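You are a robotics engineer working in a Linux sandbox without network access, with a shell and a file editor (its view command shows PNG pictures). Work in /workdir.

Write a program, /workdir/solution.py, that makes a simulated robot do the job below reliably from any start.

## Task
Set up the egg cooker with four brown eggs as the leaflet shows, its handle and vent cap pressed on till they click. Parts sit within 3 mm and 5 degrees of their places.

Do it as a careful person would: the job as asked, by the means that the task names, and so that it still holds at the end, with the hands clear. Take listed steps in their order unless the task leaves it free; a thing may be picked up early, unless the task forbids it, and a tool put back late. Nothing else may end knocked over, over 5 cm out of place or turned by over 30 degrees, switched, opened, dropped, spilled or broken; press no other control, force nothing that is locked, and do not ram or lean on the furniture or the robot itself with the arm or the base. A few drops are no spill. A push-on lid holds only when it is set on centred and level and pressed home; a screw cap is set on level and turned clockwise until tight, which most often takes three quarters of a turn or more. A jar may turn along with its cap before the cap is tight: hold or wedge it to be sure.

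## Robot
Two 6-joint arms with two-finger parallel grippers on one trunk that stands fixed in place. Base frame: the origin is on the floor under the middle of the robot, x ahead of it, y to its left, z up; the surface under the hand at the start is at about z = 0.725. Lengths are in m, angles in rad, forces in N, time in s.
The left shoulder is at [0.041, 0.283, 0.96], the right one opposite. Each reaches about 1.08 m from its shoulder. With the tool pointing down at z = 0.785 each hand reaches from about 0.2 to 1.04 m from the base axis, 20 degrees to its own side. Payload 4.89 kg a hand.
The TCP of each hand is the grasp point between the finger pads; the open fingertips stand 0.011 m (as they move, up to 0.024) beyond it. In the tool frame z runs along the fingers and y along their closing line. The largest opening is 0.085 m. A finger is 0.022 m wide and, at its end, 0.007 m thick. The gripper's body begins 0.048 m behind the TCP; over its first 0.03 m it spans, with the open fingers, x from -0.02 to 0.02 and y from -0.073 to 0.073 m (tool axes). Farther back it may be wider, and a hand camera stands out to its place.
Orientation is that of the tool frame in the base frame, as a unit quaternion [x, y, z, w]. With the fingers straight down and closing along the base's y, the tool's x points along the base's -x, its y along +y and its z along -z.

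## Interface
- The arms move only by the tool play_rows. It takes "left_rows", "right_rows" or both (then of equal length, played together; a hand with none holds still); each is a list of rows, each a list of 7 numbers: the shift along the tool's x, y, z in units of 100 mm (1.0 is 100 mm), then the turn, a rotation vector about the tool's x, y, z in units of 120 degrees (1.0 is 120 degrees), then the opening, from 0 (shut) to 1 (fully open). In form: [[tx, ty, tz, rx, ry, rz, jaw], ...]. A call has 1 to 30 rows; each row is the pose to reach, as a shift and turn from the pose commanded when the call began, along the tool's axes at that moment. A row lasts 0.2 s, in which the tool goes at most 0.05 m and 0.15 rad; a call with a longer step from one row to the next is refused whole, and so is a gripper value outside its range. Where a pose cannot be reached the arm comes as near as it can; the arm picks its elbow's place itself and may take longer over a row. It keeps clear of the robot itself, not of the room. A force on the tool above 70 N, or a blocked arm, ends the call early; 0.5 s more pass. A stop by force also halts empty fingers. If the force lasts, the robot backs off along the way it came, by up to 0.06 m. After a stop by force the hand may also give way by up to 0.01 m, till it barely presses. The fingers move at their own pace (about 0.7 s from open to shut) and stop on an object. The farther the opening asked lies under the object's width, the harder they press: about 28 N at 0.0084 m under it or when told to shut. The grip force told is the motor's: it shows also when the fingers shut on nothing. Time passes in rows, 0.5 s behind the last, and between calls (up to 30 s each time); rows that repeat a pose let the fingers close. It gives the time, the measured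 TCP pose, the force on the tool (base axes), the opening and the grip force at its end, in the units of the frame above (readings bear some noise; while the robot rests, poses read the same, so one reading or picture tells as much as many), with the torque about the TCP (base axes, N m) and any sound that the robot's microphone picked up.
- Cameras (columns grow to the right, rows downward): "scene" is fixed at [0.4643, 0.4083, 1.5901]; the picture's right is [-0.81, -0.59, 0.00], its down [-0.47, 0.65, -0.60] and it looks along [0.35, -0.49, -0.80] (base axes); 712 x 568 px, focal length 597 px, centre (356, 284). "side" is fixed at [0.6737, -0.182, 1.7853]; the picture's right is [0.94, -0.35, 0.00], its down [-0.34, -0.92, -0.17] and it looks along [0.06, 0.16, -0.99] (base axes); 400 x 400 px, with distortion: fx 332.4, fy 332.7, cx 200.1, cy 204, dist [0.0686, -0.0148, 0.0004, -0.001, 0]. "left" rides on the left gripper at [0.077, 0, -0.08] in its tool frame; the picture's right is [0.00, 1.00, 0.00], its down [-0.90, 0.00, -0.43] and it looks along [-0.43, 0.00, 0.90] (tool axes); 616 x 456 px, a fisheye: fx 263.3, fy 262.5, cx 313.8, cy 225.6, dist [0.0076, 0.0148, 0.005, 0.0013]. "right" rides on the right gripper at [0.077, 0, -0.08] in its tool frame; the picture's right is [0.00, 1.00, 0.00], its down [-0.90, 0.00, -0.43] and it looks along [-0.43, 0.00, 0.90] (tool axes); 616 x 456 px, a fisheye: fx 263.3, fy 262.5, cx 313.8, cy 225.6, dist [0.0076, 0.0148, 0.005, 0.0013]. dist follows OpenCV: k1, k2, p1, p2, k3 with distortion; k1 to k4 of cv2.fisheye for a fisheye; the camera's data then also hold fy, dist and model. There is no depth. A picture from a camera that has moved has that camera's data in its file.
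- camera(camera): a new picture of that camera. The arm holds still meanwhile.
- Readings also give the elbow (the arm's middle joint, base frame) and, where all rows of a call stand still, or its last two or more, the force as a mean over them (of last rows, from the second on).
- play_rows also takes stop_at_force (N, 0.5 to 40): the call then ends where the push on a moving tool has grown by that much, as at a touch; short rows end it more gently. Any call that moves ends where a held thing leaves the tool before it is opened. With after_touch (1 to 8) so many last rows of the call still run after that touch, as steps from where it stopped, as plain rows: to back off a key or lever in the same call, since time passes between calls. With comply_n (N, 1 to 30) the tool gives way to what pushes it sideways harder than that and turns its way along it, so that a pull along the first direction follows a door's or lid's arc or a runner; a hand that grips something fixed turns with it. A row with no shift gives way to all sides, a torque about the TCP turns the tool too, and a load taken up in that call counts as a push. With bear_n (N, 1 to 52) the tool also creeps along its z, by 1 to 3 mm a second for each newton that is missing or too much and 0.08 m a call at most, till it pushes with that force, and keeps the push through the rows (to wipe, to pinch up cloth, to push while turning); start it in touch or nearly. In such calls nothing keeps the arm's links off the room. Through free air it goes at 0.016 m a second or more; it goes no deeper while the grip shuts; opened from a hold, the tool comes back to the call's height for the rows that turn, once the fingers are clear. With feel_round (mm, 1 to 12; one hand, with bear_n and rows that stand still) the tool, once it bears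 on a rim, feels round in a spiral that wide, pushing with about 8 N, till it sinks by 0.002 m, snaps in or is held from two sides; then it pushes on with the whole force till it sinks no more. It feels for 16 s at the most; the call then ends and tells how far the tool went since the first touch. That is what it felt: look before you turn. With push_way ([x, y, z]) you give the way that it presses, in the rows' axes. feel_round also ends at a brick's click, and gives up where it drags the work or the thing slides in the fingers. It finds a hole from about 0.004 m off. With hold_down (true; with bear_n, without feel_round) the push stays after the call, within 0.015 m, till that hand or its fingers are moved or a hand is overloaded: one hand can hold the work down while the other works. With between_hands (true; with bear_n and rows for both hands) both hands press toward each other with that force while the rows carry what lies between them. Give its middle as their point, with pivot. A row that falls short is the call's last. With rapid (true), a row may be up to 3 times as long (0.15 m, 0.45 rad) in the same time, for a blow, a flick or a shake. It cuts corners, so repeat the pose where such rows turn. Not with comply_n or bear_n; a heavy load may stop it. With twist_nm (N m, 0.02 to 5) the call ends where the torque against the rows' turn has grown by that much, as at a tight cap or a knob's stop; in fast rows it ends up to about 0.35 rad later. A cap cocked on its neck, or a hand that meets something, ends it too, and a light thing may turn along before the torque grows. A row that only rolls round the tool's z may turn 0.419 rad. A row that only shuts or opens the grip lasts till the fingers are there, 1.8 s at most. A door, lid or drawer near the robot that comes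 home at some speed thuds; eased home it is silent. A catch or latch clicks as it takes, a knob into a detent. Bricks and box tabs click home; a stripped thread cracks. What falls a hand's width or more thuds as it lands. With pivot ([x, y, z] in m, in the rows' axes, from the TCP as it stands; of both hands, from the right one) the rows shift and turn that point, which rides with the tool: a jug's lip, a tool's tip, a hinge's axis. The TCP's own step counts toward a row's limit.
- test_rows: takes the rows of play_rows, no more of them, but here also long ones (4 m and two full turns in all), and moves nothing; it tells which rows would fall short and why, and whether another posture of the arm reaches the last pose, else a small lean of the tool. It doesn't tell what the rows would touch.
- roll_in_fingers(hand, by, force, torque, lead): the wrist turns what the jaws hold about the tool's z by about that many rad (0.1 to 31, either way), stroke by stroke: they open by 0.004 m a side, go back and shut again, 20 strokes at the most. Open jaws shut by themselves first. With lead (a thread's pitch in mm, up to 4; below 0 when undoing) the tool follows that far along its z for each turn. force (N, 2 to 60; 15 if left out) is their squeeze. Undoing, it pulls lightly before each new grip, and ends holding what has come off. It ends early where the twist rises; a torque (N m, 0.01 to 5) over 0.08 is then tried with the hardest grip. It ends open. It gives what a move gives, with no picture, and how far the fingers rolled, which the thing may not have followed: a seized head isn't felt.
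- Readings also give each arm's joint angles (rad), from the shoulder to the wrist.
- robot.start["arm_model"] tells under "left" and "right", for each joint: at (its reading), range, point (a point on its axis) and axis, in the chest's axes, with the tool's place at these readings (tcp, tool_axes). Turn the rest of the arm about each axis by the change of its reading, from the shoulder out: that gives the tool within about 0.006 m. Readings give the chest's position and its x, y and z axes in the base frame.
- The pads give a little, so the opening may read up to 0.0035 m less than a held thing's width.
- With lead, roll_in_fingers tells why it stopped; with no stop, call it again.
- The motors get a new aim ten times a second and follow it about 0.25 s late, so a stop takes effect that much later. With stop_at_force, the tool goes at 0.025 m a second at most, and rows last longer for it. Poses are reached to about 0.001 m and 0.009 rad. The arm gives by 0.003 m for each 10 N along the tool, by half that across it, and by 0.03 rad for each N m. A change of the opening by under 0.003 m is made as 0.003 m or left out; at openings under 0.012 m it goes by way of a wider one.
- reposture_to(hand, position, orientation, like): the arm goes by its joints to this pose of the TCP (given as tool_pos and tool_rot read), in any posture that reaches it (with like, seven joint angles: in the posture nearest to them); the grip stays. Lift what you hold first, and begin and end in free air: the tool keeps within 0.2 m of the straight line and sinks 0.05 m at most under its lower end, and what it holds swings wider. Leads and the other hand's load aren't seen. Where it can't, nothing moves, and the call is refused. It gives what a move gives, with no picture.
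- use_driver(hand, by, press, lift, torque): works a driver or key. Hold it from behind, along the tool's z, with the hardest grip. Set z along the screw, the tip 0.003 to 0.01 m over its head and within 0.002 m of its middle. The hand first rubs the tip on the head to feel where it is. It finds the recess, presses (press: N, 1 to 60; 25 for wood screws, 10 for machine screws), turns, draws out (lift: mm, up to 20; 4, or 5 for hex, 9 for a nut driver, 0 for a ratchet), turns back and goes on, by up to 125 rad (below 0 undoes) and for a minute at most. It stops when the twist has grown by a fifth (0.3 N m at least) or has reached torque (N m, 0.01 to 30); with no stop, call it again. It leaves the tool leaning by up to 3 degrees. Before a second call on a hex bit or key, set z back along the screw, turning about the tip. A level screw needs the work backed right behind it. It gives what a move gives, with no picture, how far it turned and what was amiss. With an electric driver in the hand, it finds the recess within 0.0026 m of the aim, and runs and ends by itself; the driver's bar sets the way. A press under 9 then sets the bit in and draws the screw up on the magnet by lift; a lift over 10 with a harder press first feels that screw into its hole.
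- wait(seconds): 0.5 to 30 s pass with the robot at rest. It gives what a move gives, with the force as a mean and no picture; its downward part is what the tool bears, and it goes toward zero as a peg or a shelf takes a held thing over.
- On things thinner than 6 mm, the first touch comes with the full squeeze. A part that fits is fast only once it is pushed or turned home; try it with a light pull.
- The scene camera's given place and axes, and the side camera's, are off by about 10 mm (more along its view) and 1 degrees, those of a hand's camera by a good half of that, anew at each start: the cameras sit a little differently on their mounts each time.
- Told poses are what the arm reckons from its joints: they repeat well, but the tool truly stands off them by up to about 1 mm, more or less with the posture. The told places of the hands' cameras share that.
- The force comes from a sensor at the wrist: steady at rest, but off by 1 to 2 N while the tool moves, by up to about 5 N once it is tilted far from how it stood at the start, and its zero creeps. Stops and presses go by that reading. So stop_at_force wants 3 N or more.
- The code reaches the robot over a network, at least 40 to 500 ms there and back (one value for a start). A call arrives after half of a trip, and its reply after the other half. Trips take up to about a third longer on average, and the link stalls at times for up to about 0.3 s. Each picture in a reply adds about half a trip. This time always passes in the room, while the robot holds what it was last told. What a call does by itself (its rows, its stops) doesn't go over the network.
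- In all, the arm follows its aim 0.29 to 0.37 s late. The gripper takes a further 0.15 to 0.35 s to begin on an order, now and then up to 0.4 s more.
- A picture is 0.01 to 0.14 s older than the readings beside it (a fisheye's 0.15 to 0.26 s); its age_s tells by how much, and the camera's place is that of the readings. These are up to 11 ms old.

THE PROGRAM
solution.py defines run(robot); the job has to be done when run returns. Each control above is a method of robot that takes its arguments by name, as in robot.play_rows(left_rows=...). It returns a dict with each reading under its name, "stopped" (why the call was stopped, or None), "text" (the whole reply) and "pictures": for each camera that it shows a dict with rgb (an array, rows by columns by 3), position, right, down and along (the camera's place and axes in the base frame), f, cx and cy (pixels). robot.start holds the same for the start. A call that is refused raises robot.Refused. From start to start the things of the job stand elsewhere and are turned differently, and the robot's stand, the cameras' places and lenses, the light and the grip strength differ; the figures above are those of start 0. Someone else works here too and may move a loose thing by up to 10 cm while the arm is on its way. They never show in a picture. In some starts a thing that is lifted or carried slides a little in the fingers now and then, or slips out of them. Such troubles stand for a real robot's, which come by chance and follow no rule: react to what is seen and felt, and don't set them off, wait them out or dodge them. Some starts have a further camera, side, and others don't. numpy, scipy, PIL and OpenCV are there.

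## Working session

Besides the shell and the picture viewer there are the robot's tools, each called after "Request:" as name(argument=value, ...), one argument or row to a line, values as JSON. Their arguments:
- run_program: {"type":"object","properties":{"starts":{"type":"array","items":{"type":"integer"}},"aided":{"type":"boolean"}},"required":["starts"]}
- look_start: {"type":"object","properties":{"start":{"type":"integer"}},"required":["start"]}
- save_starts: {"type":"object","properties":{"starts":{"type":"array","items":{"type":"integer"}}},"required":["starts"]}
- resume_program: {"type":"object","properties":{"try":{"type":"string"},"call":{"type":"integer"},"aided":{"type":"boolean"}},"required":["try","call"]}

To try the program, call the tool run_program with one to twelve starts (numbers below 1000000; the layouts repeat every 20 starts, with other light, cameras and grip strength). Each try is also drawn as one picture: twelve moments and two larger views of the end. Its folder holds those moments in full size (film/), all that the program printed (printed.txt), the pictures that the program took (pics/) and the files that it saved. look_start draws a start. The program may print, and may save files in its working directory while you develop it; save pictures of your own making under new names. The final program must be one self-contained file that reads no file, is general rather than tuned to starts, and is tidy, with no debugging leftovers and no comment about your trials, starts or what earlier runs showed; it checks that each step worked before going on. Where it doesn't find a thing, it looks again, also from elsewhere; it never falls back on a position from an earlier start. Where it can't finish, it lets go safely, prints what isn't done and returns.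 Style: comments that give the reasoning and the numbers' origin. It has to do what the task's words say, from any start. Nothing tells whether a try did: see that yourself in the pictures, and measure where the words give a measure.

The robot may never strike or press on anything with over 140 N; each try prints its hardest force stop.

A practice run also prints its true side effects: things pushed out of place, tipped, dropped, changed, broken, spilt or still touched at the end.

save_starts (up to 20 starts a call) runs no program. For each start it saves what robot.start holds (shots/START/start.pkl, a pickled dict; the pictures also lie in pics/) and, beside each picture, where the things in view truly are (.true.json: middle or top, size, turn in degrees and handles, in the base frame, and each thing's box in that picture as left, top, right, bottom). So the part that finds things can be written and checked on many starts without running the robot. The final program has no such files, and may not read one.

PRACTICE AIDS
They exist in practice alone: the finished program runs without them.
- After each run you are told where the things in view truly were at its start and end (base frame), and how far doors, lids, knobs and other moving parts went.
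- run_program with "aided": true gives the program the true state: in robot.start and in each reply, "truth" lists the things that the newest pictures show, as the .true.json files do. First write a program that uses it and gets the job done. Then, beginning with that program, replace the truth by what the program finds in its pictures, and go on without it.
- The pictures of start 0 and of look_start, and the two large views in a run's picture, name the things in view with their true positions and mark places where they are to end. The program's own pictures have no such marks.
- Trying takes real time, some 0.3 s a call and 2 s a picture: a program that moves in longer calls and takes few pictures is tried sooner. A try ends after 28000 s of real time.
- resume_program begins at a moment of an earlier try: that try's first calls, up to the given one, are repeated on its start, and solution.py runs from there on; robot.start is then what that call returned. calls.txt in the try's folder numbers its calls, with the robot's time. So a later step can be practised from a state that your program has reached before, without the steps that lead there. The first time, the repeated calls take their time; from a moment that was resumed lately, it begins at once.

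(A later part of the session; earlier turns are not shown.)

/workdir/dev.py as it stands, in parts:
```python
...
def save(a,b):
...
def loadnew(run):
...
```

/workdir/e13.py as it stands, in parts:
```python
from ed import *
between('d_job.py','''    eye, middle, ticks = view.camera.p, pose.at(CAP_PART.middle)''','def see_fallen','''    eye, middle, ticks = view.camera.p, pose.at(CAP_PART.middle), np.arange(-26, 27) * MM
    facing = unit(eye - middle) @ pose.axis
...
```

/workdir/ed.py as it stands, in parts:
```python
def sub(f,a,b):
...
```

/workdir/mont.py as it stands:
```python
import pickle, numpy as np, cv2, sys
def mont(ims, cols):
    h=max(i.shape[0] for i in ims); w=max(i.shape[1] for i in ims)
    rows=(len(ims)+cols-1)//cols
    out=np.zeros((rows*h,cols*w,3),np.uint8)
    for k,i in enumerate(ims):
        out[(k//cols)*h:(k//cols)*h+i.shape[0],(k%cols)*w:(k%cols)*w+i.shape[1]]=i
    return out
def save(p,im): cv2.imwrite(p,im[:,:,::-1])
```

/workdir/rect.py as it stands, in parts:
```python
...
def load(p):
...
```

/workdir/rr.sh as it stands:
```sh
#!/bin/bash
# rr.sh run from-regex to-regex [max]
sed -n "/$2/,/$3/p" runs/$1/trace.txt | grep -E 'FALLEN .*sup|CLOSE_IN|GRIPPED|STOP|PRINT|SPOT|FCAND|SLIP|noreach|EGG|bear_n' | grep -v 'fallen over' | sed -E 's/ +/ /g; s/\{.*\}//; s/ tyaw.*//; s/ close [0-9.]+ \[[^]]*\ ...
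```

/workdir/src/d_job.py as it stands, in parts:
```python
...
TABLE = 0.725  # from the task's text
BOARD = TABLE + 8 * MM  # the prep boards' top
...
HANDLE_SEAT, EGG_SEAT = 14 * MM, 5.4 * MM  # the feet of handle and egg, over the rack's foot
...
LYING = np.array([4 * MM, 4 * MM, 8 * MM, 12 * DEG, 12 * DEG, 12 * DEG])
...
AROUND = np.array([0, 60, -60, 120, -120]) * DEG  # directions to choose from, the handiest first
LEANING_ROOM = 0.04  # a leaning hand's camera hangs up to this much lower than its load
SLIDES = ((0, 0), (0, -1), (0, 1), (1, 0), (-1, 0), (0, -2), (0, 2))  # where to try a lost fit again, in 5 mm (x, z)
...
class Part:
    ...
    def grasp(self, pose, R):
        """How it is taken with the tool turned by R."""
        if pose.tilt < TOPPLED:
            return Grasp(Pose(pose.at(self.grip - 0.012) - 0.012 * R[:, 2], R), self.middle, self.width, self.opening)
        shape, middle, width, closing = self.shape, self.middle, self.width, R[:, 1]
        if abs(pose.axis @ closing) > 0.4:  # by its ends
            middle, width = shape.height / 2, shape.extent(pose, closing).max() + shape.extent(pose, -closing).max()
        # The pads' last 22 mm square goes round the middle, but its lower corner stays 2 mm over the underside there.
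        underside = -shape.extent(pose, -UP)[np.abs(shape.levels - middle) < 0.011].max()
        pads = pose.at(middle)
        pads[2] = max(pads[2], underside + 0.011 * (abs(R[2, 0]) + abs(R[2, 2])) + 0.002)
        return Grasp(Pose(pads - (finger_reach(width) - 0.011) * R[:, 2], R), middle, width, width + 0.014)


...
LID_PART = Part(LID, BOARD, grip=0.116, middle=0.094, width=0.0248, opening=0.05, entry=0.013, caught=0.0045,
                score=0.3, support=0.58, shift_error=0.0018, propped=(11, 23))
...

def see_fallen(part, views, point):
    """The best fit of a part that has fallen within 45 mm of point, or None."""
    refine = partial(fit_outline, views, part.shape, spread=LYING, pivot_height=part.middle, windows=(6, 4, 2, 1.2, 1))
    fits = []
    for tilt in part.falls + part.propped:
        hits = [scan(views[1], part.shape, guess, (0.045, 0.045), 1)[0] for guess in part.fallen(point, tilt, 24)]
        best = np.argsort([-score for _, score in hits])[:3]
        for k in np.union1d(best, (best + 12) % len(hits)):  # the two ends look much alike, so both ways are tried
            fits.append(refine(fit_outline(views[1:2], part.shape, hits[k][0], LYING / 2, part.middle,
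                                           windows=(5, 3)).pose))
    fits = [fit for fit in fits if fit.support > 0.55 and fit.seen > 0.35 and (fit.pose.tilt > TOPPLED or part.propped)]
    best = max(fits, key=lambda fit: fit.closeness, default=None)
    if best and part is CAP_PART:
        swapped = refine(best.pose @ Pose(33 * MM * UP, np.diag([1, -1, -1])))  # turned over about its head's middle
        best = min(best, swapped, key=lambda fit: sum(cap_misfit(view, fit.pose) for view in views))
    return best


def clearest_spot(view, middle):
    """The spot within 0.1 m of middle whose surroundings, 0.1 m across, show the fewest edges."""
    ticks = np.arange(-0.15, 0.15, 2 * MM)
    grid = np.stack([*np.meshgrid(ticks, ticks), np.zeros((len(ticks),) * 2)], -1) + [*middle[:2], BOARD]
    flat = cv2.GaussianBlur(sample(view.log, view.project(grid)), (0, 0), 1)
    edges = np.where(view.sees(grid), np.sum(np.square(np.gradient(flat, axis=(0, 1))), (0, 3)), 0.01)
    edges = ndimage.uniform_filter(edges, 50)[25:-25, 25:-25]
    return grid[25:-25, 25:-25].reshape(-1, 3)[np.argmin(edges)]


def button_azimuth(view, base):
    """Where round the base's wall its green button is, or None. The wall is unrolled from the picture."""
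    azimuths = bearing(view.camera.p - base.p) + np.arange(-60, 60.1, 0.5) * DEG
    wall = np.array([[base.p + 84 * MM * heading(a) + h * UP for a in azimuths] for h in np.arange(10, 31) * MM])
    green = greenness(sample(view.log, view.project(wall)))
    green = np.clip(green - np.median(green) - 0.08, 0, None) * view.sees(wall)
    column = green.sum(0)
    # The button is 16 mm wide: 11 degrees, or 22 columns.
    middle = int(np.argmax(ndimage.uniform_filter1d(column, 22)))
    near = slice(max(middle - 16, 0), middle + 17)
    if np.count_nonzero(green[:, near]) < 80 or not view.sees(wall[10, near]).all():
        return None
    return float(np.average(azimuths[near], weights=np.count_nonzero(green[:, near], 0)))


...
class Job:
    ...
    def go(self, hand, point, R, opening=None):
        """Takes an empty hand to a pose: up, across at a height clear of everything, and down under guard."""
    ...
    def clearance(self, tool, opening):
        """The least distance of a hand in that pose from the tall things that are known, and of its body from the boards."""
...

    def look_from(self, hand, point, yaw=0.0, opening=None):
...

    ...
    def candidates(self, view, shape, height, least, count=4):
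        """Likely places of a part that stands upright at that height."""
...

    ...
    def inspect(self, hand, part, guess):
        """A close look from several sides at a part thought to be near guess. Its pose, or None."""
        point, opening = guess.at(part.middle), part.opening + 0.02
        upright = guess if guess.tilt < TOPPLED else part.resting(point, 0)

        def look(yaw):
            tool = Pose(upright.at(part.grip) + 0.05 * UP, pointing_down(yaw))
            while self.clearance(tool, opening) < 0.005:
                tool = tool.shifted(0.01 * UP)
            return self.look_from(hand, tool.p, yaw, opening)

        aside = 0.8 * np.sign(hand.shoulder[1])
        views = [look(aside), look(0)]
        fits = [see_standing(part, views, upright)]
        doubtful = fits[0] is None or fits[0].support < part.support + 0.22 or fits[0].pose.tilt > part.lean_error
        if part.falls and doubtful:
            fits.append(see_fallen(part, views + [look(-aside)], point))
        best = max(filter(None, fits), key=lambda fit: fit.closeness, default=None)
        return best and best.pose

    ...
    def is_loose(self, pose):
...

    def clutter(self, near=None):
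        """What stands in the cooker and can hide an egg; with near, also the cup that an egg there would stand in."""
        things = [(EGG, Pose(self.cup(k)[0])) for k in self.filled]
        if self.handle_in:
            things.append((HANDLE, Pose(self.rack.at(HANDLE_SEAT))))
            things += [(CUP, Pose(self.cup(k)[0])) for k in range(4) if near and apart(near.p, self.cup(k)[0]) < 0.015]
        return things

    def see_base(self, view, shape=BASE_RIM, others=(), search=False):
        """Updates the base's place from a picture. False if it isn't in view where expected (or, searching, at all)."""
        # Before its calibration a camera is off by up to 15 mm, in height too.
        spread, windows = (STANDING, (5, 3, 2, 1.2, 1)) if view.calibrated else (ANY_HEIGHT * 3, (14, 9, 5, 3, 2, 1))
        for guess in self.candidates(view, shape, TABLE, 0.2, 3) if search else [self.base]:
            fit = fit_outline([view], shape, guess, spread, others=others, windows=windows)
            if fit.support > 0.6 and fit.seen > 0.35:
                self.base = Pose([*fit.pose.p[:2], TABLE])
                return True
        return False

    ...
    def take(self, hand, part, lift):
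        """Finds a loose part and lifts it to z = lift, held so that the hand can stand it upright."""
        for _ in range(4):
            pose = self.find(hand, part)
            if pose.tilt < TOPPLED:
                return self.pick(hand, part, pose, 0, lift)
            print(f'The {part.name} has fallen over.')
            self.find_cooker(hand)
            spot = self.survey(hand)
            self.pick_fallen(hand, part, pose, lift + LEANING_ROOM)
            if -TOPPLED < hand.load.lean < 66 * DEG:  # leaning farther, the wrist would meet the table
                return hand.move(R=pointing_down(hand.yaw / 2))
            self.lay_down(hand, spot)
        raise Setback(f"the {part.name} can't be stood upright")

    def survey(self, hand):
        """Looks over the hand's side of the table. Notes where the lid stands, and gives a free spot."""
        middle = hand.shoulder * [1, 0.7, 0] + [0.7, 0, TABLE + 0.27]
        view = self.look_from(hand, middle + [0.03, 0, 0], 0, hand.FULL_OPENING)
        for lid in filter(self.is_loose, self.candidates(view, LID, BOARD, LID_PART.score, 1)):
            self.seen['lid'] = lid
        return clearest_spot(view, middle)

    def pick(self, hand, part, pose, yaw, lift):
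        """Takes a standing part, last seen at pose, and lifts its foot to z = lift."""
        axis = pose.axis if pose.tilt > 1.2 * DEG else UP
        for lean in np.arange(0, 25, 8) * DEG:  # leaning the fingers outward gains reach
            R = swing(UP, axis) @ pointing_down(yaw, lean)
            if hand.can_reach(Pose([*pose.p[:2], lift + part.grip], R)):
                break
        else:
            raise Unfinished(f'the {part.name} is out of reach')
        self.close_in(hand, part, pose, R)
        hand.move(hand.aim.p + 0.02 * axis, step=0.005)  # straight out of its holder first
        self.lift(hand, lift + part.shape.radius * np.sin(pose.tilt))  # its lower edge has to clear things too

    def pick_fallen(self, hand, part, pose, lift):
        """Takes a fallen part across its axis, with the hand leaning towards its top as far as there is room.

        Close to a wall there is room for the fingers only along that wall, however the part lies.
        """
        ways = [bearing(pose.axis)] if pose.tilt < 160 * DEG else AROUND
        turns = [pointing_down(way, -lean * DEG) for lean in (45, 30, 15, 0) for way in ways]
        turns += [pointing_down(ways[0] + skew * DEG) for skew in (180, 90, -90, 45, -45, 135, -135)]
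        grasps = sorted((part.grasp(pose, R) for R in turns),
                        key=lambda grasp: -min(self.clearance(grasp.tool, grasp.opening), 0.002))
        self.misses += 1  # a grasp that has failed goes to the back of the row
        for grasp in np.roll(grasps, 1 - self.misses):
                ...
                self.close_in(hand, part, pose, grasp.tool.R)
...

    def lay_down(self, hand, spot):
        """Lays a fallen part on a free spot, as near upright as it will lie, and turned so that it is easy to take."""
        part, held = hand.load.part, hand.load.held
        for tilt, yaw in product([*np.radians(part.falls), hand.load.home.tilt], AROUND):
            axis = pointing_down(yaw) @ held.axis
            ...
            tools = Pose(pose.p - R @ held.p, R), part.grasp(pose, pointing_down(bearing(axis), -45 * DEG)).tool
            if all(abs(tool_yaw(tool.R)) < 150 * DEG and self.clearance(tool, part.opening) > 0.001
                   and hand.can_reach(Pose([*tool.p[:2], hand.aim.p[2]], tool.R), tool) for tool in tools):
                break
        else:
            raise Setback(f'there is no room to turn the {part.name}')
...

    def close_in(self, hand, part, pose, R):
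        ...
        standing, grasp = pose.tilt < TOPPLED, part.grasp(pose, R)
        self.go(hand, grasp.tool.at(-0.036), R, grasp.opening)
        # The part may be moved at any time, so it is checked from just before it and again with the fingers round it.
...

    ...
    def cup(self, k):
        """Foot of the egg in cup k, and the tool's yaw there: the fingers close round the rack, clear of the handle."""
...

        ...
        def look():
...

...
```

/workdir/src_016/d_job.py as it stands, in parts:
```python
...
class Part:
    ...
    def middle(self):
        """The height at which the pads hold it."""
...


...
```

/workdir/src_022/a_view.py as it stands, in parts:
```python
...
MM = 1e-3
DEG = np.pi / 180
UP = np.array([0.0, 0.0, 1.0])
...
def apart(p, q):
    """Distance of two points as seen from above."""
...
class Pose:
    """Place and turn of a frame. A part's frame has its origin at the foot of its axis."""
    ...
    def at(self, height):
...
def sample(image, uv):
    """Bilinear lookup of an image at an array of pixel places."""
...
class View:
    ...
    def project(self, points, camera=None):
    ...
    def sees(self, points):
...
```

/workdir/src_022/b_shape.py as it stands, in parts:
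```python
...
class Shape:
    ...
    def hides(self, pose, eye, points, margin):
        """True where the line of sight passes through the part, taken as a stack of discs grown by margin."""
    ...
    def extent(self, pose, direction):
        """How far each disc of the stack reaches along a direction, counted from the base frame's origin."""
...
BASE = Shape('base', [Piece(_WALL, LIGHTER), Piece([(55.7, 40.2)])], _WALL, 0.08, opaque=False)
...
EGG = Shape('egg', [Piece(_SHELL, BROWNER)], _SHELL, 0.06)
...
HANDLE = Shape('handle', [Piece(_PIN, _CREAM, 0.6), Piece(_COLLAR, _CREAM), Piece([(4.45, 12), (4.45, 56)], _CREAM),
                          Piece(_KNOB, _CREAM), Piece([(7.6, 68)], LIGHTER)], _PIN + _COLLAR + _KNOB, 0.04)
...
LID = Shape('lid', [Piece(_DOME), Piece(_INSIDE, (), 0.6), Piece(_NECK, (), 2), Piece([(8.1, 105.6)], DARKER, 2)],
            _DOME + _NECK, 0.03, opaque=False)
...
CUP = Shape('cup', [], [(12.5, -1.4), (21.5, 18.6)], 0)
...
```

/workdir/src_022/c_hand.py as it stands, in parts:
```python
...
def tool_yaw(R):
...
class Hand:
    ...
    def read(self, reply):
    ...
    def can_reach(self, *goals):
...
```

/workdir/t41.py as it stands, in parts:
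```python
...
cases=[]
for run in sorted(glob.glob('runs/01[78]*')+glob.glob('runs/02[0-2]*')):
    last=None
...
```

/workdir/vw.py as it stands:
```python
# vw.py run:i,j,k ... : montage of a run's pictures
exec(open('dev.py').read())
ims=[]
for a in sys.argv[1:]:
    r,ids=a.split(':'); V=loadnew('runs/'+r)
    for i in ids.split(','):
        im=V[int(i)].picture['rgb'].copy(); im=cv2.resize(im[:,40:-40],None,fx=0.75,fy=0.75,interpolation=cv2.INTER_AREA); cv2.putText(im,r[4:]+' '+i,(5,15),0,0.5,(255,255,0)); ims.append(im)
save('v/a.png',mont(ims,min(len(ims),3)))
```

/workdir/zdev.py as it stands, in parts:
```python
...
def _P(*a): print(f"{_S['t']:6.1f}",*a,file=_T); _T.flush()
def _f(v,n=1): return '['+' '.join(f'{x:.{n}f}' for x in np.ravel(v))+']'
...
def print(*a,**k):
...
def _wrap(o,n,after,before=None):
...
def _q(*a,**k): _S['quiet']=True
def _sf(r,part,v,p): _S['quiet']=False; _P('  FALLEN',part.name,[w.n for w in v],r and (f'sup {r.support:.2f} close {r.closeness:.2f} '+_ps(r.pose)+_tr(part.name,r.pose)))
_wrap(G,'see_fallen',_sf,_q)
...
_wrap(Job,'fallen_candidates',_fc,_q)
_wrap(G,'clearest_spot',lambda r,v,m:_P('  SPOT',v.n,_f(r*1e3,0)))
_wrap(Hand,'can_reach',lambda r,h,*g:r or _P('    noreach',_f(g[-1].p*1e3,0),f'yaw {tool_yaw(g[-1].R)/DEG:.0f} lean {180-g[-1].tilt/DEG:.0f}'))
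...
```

```bash
cd /workdir; for s in 7 9 10 11; do echo "== $s"; ./rr.sh 023_start$s DROP END 26; done
```

```text
== 7
 149.3 PRINT handle into the rack: dropped on purpose
 242.6 FCAND 41 [716 -117] [814 -113] [756 -149] [584 -127] [580 15]
 284.1 FALLEN handle [42, 43, 44] sup 0.85 tilt 88.3 to 143.4| err[0.9 -0.2 1.5] ttilt 87
 298.1 SPOT 46 [776 -338 733]
 298.1 CLOSE_IN handle yaw -127 lean 0 clear 3
 312.9 PRINT handle into the rack: the handle is no longer where it was seen
 337.9 FALLEN handle [49, 50, 51] sup 0.81 tilt 87.3 to 143.6| err[0.7 0.2 1.1] ttilt 87
 352.5 SPOT 53 [796 -240 733]
 352.5 CLOSE_IN handle yaw 54 lean 0 clear 3
 367.1 play r 9 [739.7 -128.3 751.6] e [-0.5 -0.2 3.9] F [-1.2 -0.5 -0.8] gap 85.2  STOP 
 371.0 play r 1 [740.0 -127.2 762.5] e [0.2 1.1 8.8] F [-7.1 0.4 11.0] gap 15.2 STOP 
 371.0 PRINT handle into the rack: the fingers shut at 15 mm, which is not the width of the handle
 395.0 FALLEN handle [56, 57, 58] sup 0.85 tilt 89.7 to 143.3| err[1.1 -0.5 1.8] ttilt 87
 409.9 SPOT 60 [796 -240 733]
 409.9 CLOSE_IN handle yaw 98 lean 0 clear -3
 425.7 play r 9 [764.1 -142.8 762.9] e [0.6 -0.2 10.7] F [-0.1 -0.1 -0.9] gap 70.4  STOP 
 425.7 PRINT handle into the rack: a finger touched something beside the handle
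 448.3 FALLEN handle [63, 64, 65] sup 0.86 tilt 87.2 to 143.8| err[0.9 -0.3 1.6] ttilt 87
 462.1 SPOT 67 [796 -240 733]
 462.1 CLOSE_IN handle yaw -81 lean 0 clear -2
 474.6 PRINT handle into the rack: the handle is no longer where it was seen
 497.4 FALLEN handle [70, 71, 72] sup 0.83 tilt 87.9 to 143.5| err[0.6 -0.3 1.6] ttilt 87
 511.0 SPOT 74 [776 -336 733]
 511.0 CLOSE_IN handle yaw 144 lean 30 clear -15
 524.4 play r 10 [723.7 -111.5 812.2] e [0.7 0.8 26.8] F [1.2 2.0 1.0] gap 33.2  STOP 
 525.9 PRINT handle into the rack: the hand touched something on its way down
== 9
 122.2 PRINT handle into the rack: dropped on purpose
 159.7 FALLEN handle [30, 31, 32] sup 0.82 tilt 85.9 to 132.3| err[0.7 0.3 -0.0] ttilt 87
 172.1 SPOT 34 [782 -270 733]
 172.1 CLOSE_IN handle yaw 87 lean 0 clear 5
 189.2 PRINT handle into the rack: the fingers shut at 18 mm, which is not the width of the handle
 213.3 FALLEN handle [39, 40, 41] sup 0.57 tilt 89.3 to -82.4| err[2.1 -18.8 2.3] ttilt 87
 225.4 SPOT 43 [782 -270 733]
 225.4 CLOSE_IN handle yaw -82 lean 15 clear 29
 236.1 PRINT handle into the rack: the handle is no longer where it was seen
 319.0 FALLEN handle [57, 58, 59] sup 0.63 tilt 71.0 to 102.3| err[0.1 -2.0 1.2] ttilt 87
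 332.1 SPOT 61 [782 -270 733]
 332.1 CLOSE_IN handle yaw 102 lean 45 clear -15
 343.5 play r 11 [742.9 -105.9 809.0] e [0.4 0.3 24.7] F [-0.4 -0.6 0.9] gap 33.2  STOP 
 344.8 PRINT handle into the rack: the hand touched something on its way down
 434.0 FALLEN handle [74, 75, 76] sup 0.81 tilt 84.1 to 98.3| err[0.5 -0.2 -0.7] ttilt 87
 448.1 SPOT 78 [782 -270 733]
 448.1 noreach [755 -162 745] yaw -172 lean 0
 448.1 CLOSE_IN handle yaw 8 lean 0 clear -15
 459.4 play r 11 [756.0 -161.8 799.5] e [0.5 0.4 18.2] F [1.1 -1.1 1.5] gap 85.3  STOP 
 460.8 PRINT handle into the rack: the hand touched something on its way down
 545.9 FALLEN handle [91, 92, 93] sup 0.63 tilt 73.6 to 101.9| err[0.4 -2.6 2.1] ttilt 87
 558.2 SPOT 95 [782 -270 733]
 558.2 CLOSE_IN handle yaw -33 lean 0 clear -15
 569.0 play r 10 [755.8 -164.7 805.4] e [0.4 -0.1 19.1] F [-0.1 -0.8 1.4] gap 68.3  STOP 
 570.4 PRINT handle into the rack: the hand touched something on its way down
 593.3 FALLEN handle [98, 99, 100] sup 0.57 tilt 88.3 to -82.9| err[2.2 -18.9 3.3] ttilt 87
== 10
 137.1 PRINT handle into the rack: dropped on purpose
 234.0 FCAND 40 [742 -154] [804 -174] [578 -130] [710 -186] [766 -172]
 275.2 FALLEN handle [41, 42, 43] sup 0.81 tilt 95.8 to 44.3| err[-0.7 -0.2 0.1] ttilt 96
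 288.5 SPOT 45 [756 -340 733]
 288.5 CLOSE_IN handle yaw 44 lean 0 clear 7
 305.4 GRIPPED handle lean 96
 309.0 PRINT handle into the rack: there is no room to turn the handle
 317.6 play r 30 [742.7 -151.4 750.8] e [-0.3 0.3 4.6] F [0.6 0.8 2.1] gap 18.9  STOP 
 383.5 FALLEN handle [56, 57, 58] sup 0.85 tilt 94.9 to 43.7| err[-0.7 -0.3 -0.2] ttilt 96
 397.2 SPOT 60 [754 -340 733]
 397.2 CLOSE_IN handle yaw 44 lean 0 clear 6
 413.2 GRIPPED handle lean 95
 416.9 PRINT handle into the rack: there is no room to turn the handle
 425.5 play r 30 [744.0 -151.6 750.9] e [0.2 0.5 4.1] F [0.0 0.4 1.9] gap 18.9  STOP 
 529.8 FCAND 78 [743 -153] [805 -107] [713 13] [817 3] [809 -171]
 571.0 FALLEN handle [79, 80, 81] sup 0.85 tilt 93.2 to 42.6| err[-0.9 -1.1 -0.9] ttilt 96
 584.1 SPOT 83 [754 -340 733]
 584.1 CLOSE_IN handle yaw 43 lean 0 clear 6
 601.2 GRIPPED handle lean 93
 605.0 PRINT handle into the rack: there is no room to turn the handle
 614.9 play r 2 [744.8 -152.0 751.2] e [0.2 0.4 4.4] F [0.3 0.4 2.1] gap 18.5  STOP 
 715.7 FCAND 101 [742 -154] [806 -108] [706 -10] [824 -172] [580 26]
 756.9 FALLEN handle [102, 103, 104] sup 0.82 tilt 95.1 to 42.0| err[-0.9 -0.3 -1.0] ttilt 96
 771.2 SPOT 106 [754 -340 733]
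 771.2 CLOSE_IN handle yaw 42 lean 0 clear 5
 785.6 play r 9 [744.9 -152.8 755.6] e [0.2 -0.2 4.8] F [-1.1 1.0 2.6] gap 33.3  STOP 
== 11
 160.6 PRINT handle into the rack: dropped on purpose
 177.7 FALLEN handle [27, 28, 29] sup 0.72 tilt 92.9 to 106.3| err[1.0 -1.0 -0.1] ttilt 97
 191.6 SPOT 31 [750 -354 733]
 191.6 CLOSE_IN handle yaw 106 lean 15 clear 5
 211.0 GRIPPED handle lean 78
 214.9 PRINT handle into the rack: there is no room to turn the handle
 223.8 play r 30 [674.1 -156.6 754.5] e [-0.3 0.2 4.5] F [-0.1 0.5 1.0] gap 19.2  STOP 
 273.2 FALLEN handle [39, 40, 41] sup 0.80 tilt 93.4 to 106.8| err[0.8 -0.7 0.2] ttilt 97
 286.0 SPOT 43 [752 -354 733]
 286.0 CLOSE_IN handle yaw 107 lean 15 clear 5
 305.6 GRIPPED handle lean 78
 309.5 PRINT handle into the rack: there is no room to turn the handle
 318.3 play r 30 [675.0 -157.4 754.3] e [0.4 -0.1 4.5] F [0.3 -0.1 1.4] gap 19.2  STOP 
 341.4 FALLEN handle [47, 48, 49] sup 0.73 tilt 93.9 to 107.6| err[1.2 -0.2 0.7] ttilt 97
 355.1 SPOT 51 [750 -354 733]
 355.1 CLOSE_IN handle yaw 108 lean 15 clear 5
 374.3 GRIPPED handle lean 79
 378.1 PRINT handle into the rack: there is no room to turn the handle
 386.9 play r 30 [677.1 -156.6 754.6] e [0.5 -0.0 4.6] F [-0.4 -0.2 1.4] gap 18.9  STOP 
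 410.7 FALLEN handle [55, 56, 57] sup 0.71 tilt 92.4 to 107.8| err[1.3 -0.3 -0.3] ttilt 97
 425.8 SPOT 59 [752 -354 733]
 425.8 CLOSE_IN handle yaw 108 lean 15 clear 5
 442.9 play r 9 [677.7 -157.2 756.0] e [0.2 -0.7 1.1] F [-1.0 0.1 0.4] gap 33.2  STOP 
 446.2 GRIPPED handle lean 77
 450.2 PRINT handle into the rack: there is no room to turn the handle
 459.3 play r 30 [678.3 -157.4 757.7] e [0.5 -0.2 -0.2] F [-0.2 0.4 1.8] gap 18.9  STOP 
```

```bash
cd /workdir; python3 vw.py 023_start10:45 023_start11:31 023_start7:46,47,48 023_start9:34,35,36 023_start5:$(grep SPOT runs/023_start5/trace.txt | head -1 | awk '{print $3}'); grep -n -A14 'CLOSE_IN' runs/023_start7/trace.txt | sed -n '/298.1/,/312.9 PRINT/p' | sed -E 's/ +/ /g' | cut -c1-170; grep -A16 'CLOSE_IN' runs/023_start9/trace.txt | sed -n '/172.1/,/189.2 PRINT/p' | sed -E 's/ +/ /g' | cut -c1-170
```

```text
198: 298.1 CLOSE_IN handle yaw -127 lean 0 clear 3
199- 305.1 play r 9 [790.6 -293.7 995.6] e [0.3 0.2 0.5] F [0.0 -0.1 -0.2] gap 85.2 
200- 308.0 play r 9 [739.5 -128.3 874.7] e [-0.4 -0.1 0.1] F [0.0 -0.2 -0.3] gap 85.2 
201- 312.9 play r 11 [739.9 -128.0 784.6] e [0.0 0.2 0.3] F [-0.7 -0.2 0.1] gap 85.2 {'stop_at_force': 5} 
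202- 312.9 look #47 call 133 right [739.9 -128.0 784.6] yaw -127
203- 312.9 fit handle [47] sup 0.32 seen 0.85 [767.3 -148.5 733.5] tilt 88.3 to 143.2 | err[1.1 -0.2 1.5] ttilt 87 tyaw 143
204- 312.9 PRINT handle into the rack: the handle is no longer where it was seen
 172.1 CLOSE_IN handle yaw 87 lean 0 clear 5
 178.9 play r 12 [751.3 -151.3 874.7] e [0.6 0.4 0.1] F [0.1 -0.5 0.3] gap 69.9 
 183.6 play r 10 [751.0 -151.6 785.5] e [0.3 0.1 -0.2] F [0.5 -0.5 0.5] gap 69.9 {'stop_at_force': 5} 
 183.6 look #35 call 99 right [751.0 -151.6 785.5] yaw 87
 183.6 fit handle [35] sup 0.89 seen 0.82 [773.5 -176.4 730.6] tilt 85.9 to 132.4 | err[0.7 0.7 -0.0] ttilt 87 tyaw 140
 186.8 play r 9 [751.3 -151.4 750.1] e [0.6 -0.1 0.4] F [0.3 -0.8 0.5] gap 69.9 {'stop_at_force': 4} 
 186.8 look #36 call 101 right [751.3 -151.4 750.1] yaw 87
 186.8 fit handle [36] sup 0.85 seen 0.77 [773.6 -175.9 730.6] tilt 85.9 to 132.5 | err[0.7 1.1 0.0] ttilt 87 tyaw 140
 189.2 play r 1 [751.2 -150.9 750.5] e [0.3 0.5 0.7] F [0.7 -1.9 3.0] gap 17.5 
 189.2 PRINT handle into the rack: the fingers shut at 18 mm, which is not the width of the handle
```

View /workdir/v/a.png

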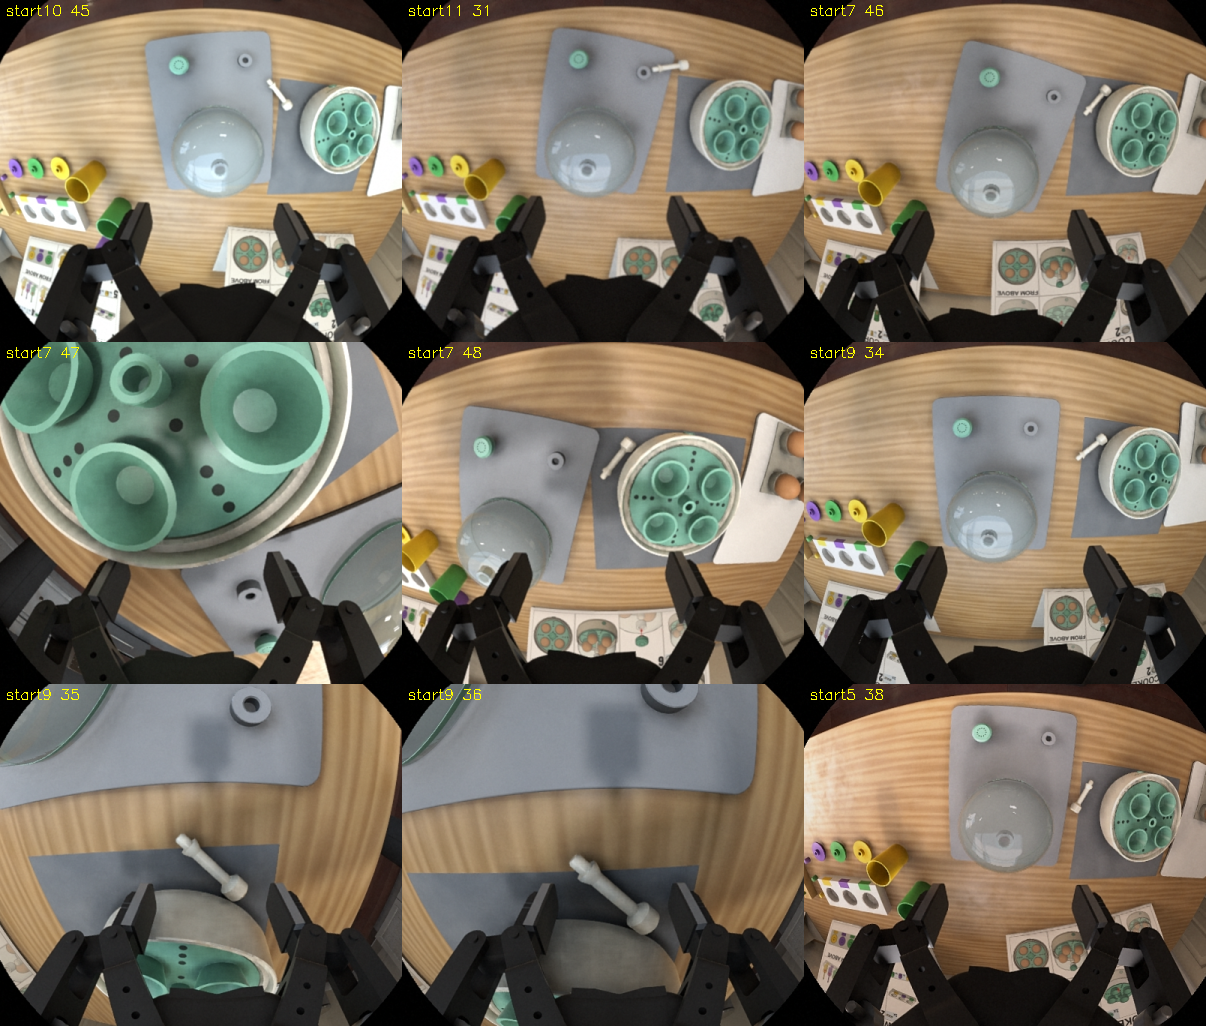

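```bash
cd /workdir; cat > t45.py <<'EOF'
exec(open('dev.py').read())
def clear_spots(view, middle):
    ticks = np.arange(-0.21, 0.21, 2 * MM)
    grid = np.stack([*np.meshgrid(ticks, ticks), np.zeros((len(ticks),) * 2)], -1) + [*middle[:2], BOARD]
    flat = cv2.GaussianBlur(sample(view.log, view.project(grid)), (0, 0), 1)
    edges = np.where(view.sees(grid), np.sum(np.square(np.gradient(flat, axis=(0, 1))), (0, 3)), 0.01)
    edges = ndimage.uniform_filter(edges, 50)[25:-25:16, 25:-25:16].ravel()
    k=np.argsort(edges)[:20]
    return grid[25:-25:16, 25:-25:16].reshape(-1, 3)[k],edges[k]
ims=[]
runs=[r for r in sorted(glob.glob('runs/01[78]*')+glob.glob('runs/02*')) if 'SPOT' in open(r+'/trace.txt').read()]
print(len(runs))
for run in runs[::2][:9]:
    m=re.search(r'SPOT (\d+)',open(run+'/trace.txt').read()); v=loadnew(run)[int(m.group(1))]
    mid=v.tool.p-[0.03,0,0]
    S,E=clear_spots(v,mid-[0.02,0,0]); im=v.picture['rgb'].copy()
    for k,s in enumerate(S):
        x,y=v.project(s).astype(int); cv2.putText(im,str(k),(x-4,y+4),0,0.35,(255,0,0) if k<10 else (0,0,255))
    print(run,v.tool.p,(E[[0,5,10,19]]*1e4).round(1))
    ims.append(cv2.resize(im[:330,70:-70],None,fx=0.85,fy=0.85,interpolation=cv2.INTER_AREA))
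save('v/a.png',mont(ims,3))
EOF
python3 t45.py
```

```text
18
runs/017_start1 [ 0.79 -0.29  1.  ] [ 5.6 10.6 11.5 13.7]
runs/017_start3 [ 0.79 -0.29  1.  ] [ 6.5  9.5 11.8 14.5]
runs/018_start2 [ 0.79 -0.29  0.99] [ 4.1  7.4  9.6 12.3]
runs/020_start61 [ 0.79 -0.29  1.  ] [0.3 0.6 0.7 5.7]
runs/021_start5 [ 0.79 -0.29  0.99] [0.2 0.3 0.7 8.7]
runs/022_start7 [ 0.79 -0.29  1.  ] [1.2 1.6 2.3 5.8]
runs/023_start10 [ 0.79 -0.29  0.99] [ 6.2  9.4 10.5 12.5]
runs/023_start5 [ 0.79 -0.29  1.  ] [ 6.3  8.8 10.8 16.6]
runs/023_start7 [ 0.79 -0.29  1.  ] [10.6 11.8 12.5 13.6]
```

View /workdir/v/a.png

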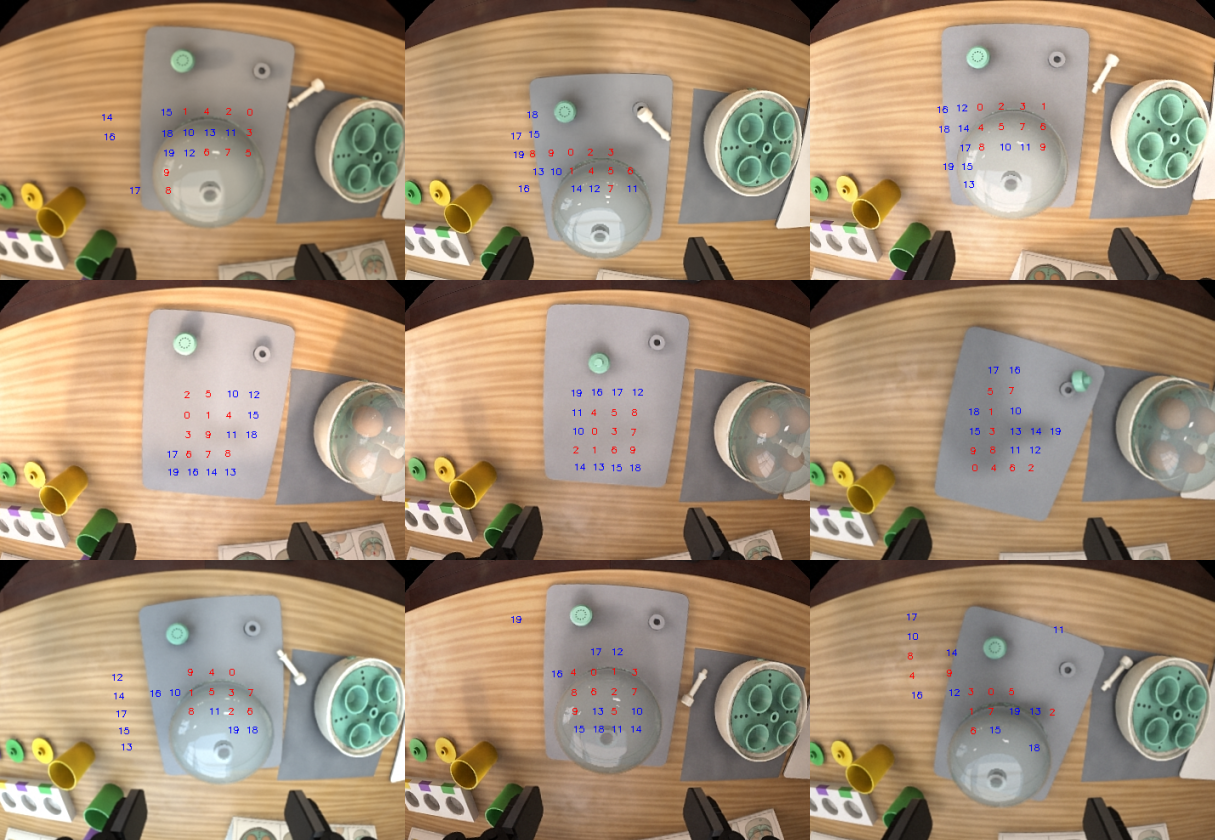

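```bash
cd /workdir; python3 - <<'EOF'
s=open('t45.py').read()
s=s.replace("edges = np.where(view.sees(grid), np.sum(np.square(np.gradient(flat, axis=(0, 1))), (0, 3)), 0.01)","edges = np.where(view.sees(grid), np.clip(np.hypot(*np.gradient(flat, axis=(0, 1))).max(-1) - 0.05, 0, None), 0.1)").replace('[:20]','[:30]').replace('19]]','29]]').replace('k<10','k<15')
open('t45.py','w').write(s)
EOF
python3 t45.py
```

```text
18
runs/017_start1 [ 0.79 -0.29  1.  ] [ 0.   0.8  3.2 14.4]
runs/017_start3 [ 0.79 -0.29  1.  ] [ 0.9  3.   3.9 16.9]
runs/018_start2 [ 0.79 -0.29  0.99] [ 0.   0.5  3.9 14.6]
runs/020_start61 [ 0.79 -0.29  1.  ] [ 0.   0.   0.  13.8]
runs/021_start5 [ 0.79 -0.29  0.99] [ 0.   0.   1.  23.8]
runs/022_start7 [ 0.79 -0.29  1.  ] [0.  0.  0.  8.7]
runs/023_start10 [ 0.79 -0.29  0.99] [0.  0.  2.  9.9]
runs/023_start5 [ 0.79 -0.29  1.  ] [ 2.5  4.1  6.6 23.7]
runs/023_start7 [ 0.79 -0.29  1.  ] [ 0.   1.8  4.  11. ]
```

View /workdir/v/a.png

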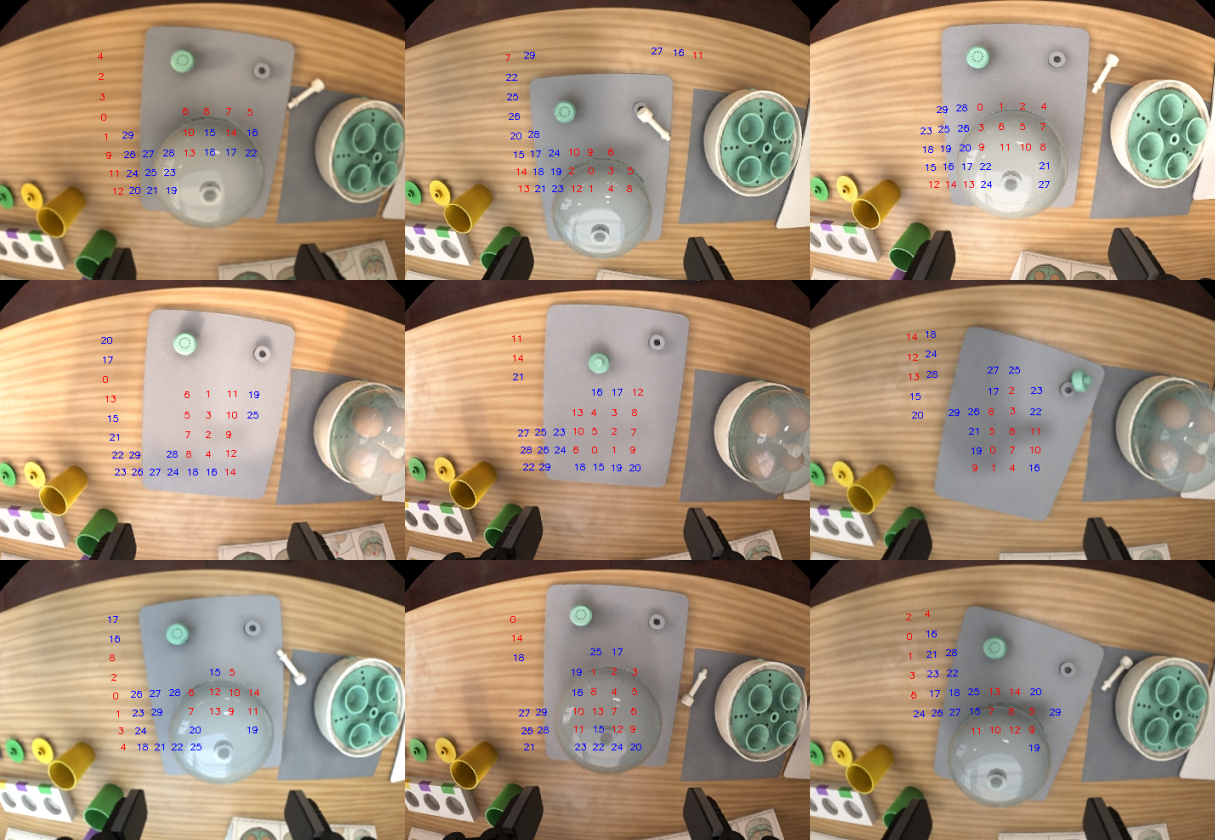

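```bash
cd /workdir; cat > e14.py <<'EOF'
from ed import *
between('d_job.py','def clearest_spot(view, middle):','def button_azimuth','''def clear_spots(view, middle):
    """Spots 30 mm apart round middle, those first whose surroundings show the fewest edges."""
    x, y = np.meshgrid(np.arange(-90, 91) * 2 * MM, np.arange(-105, 106) * 2 * MM)
    grid = np.stack([x, y, 0 * x], -1) + [*middle[:2], BOARD]
    flat = cv2.GaussianBlur(sample(view.log, view.project(grid)), (0, 0), 1)
    edges = np.hypot(*np.gradient(flat, axis=(0, 1))).max(-1) - 0.05  # wood grain stays under 0.05
    edges = ndimage.gaussian_filter(np.where(view.sees(grid), np.maximum(edges, 0), 0.1), 15)
    inner = np.s_[30:-30:15, 30:-30:15]
    return grid[inner].reshape(-1, 3)[np.argsort(edges[inner].ravel())[:30]]


''')
sub('d_job.py','''            spot = self.survey(hand)
''','''            spots = self.survey(hand)
''')
sub('d_job.py','self.lay_down(hand, spot)','self.lay_down(hand, spots)')
between('d_job.py','    def survey(self, hand):','    def pick(self','''    def survey(self, hand):
        """Looks over the hand's side of the table. Notes where the lid stands, and gives free spots."""
        middle = hand.shoulder * [1, 0.7, 0] + [0.65, 0, TABLE + 0.27]
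        view = self.look_from(hand, middle + [0.08, 0, 0], 0, hand.FULL_OPENING)
        for lid in filter(self.is_loose, self.candidates(view, LID, BOARD, LID_PART.score, 1)):
            self.seen['lid'] = lid
        return clear_spots(view, middle)

''')
sub('d_job.py','def lay_down(self, hand, spot):','def lay_down(self, hand, spots):')
sub('d_job.py','for tilt, yaw in product([*np.radians(part.falls), hand.load.home.tilt], AROUND):','for tilt, spot, yaw in product([*np.radians(part.falls), hand.load.home.tilt], spots, AROUND):')
sub('d_job.py','''            if all(abs(tool_yaw(tool.R)) < 150 * DEG and self.clearance(tool, part.opening) > 0.001
                   and hand.can_reach(Pose([*tool.p[:2], hand.aim.p[2]], tool.R), tool) for tool in tools):
                break
''','''            if (all(abs(tool_yaw(tool.R)) < 150 * DEG and self.clearance(tool, part.opening) > MM for tool in tools)
                    and all(hand.can_reach(Pose([*tool.p[:2], hand.aim.p[2]], tool.R), tool) for tool in tools)):
                break
''')
between('d_job.py','''        grasps = sorted((part.grasp(pose, R) for R in turns),''','''        self.misses += 1''','''        grasps = [part.grasp(pose, R) for R in turns]

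        def room(grasp):
            """The hand's clearance; a grasp counts as cramped too if the base would hide the part from the camera."""
            eye = (grasp.tool @ hand.mount).p - APPROACH * grasp.tool.axis
            hidden = self.is_loose(pose) and BASE.hides(self.base, eye, pose.at(part.middle)[None], 0)[0]
            return min(self.clearance(grasp.tool, grasp.opening), 2 * MM) - 0.01 * hidden

        best = max(map(room, grasps))
        grasps = sorted((grasp for grasp in grasps if room(grasp) > best - 6 * MM), key=room, reverse=True)
''')
sub('d_job.py','self.go(hand, grasp.tool.at(-0.036), R, grasp.opening)','self.go(hand, grasp.tool.at(-APPROACH), R, grasp.opening)')
sub('d_job.py','''LEANING_ROOM = 0.04''','''APPROACH = 0.036  # this far short of a grasp the fingertips are still clear of the part
LEANING_ROOM = 0.04''')
between('d_job.py','''        shape, middle, width, closing = self.shape''','''        pads = pose.at(middle)''','''        shape, middle, width, closing = self.shape, self.middle, self.width, R[:, 1]
        between = np.abs(shape.levels - middle) < 0.011
        if abs(pose.axis @ closing) > 0.4:  # by its ends
            middle, between = shape.height / 2, slice(None)
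            width = shape.extent(pose, closing).max() + shape.extent(pose, -closing).max()
        # The pads' last 22 mm square goes round the middle, but its lower corner stays 2 mm over the underside.
        underside = -shape.extent(pose, -UP)[between].max()
''')
between('d_job.py','    def clutter(self, near=None):','    def see_base','''    def clutter(self, near=None):
        """What stands in the cooker; with near, also the cup or the base that may hide a part which is there."""
        things = [(EGG, Pose(self.cup(k)[0])) for k in self.filled]
        if near and self.base and self.is_loose(near):
            things.append((BASE, self.base))
        if self.handle_in:
            things.append((HANDLE, Pose(self.rack.at(HANDLE_SEAT))))
            things += [(CUP, Pose(self.cup(k)[0])) for k in range(4) if near and apart(near.p, self.cup(k)[0]) < 0.015]
        return things

''')
sub('d_job.py','def see_fallen(part, views, point):','def see_fallen(part, views, point, others):')
sub('d_job.py','''    refine = partial(fit_outline, views, part.shape, spread=LYING, pivot_height=part.middle, windows=(6, 4, 2, 1.2, 1))
''','''    refine = partial(fit_outline, views, part.shape, spread=LYING, pivot_height=part.middle, others=others,
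                     windows=(6, 4, 2, 1.2, 1))
''')
sub('d_job.py','see_fallen(part, views + [look(-aside)], point))','see_fallen(part, views + [look(-aside)], point, self.clutter(guess)))')
s=open('zdev.py').read()
s=s.replace("def _sf(r,part,v,p):","def _sf(r,part,v,p,o):").replace("_wrap(G,'clearest_spot',lambda r,v,m:_P('  SPOT',v.n,_f(r*1e3,0)))","_wrap(G,'clear_spots',lambda r,v,m:_P('  SPOT',v.n,_f(r[:3,:2]*1e3,0)))")
open('zdev.py','w').write(s)
EOF
python3 e14.py; ./mk.sh zdev.py zdrop.py
```

```text
1658 solution.py
```

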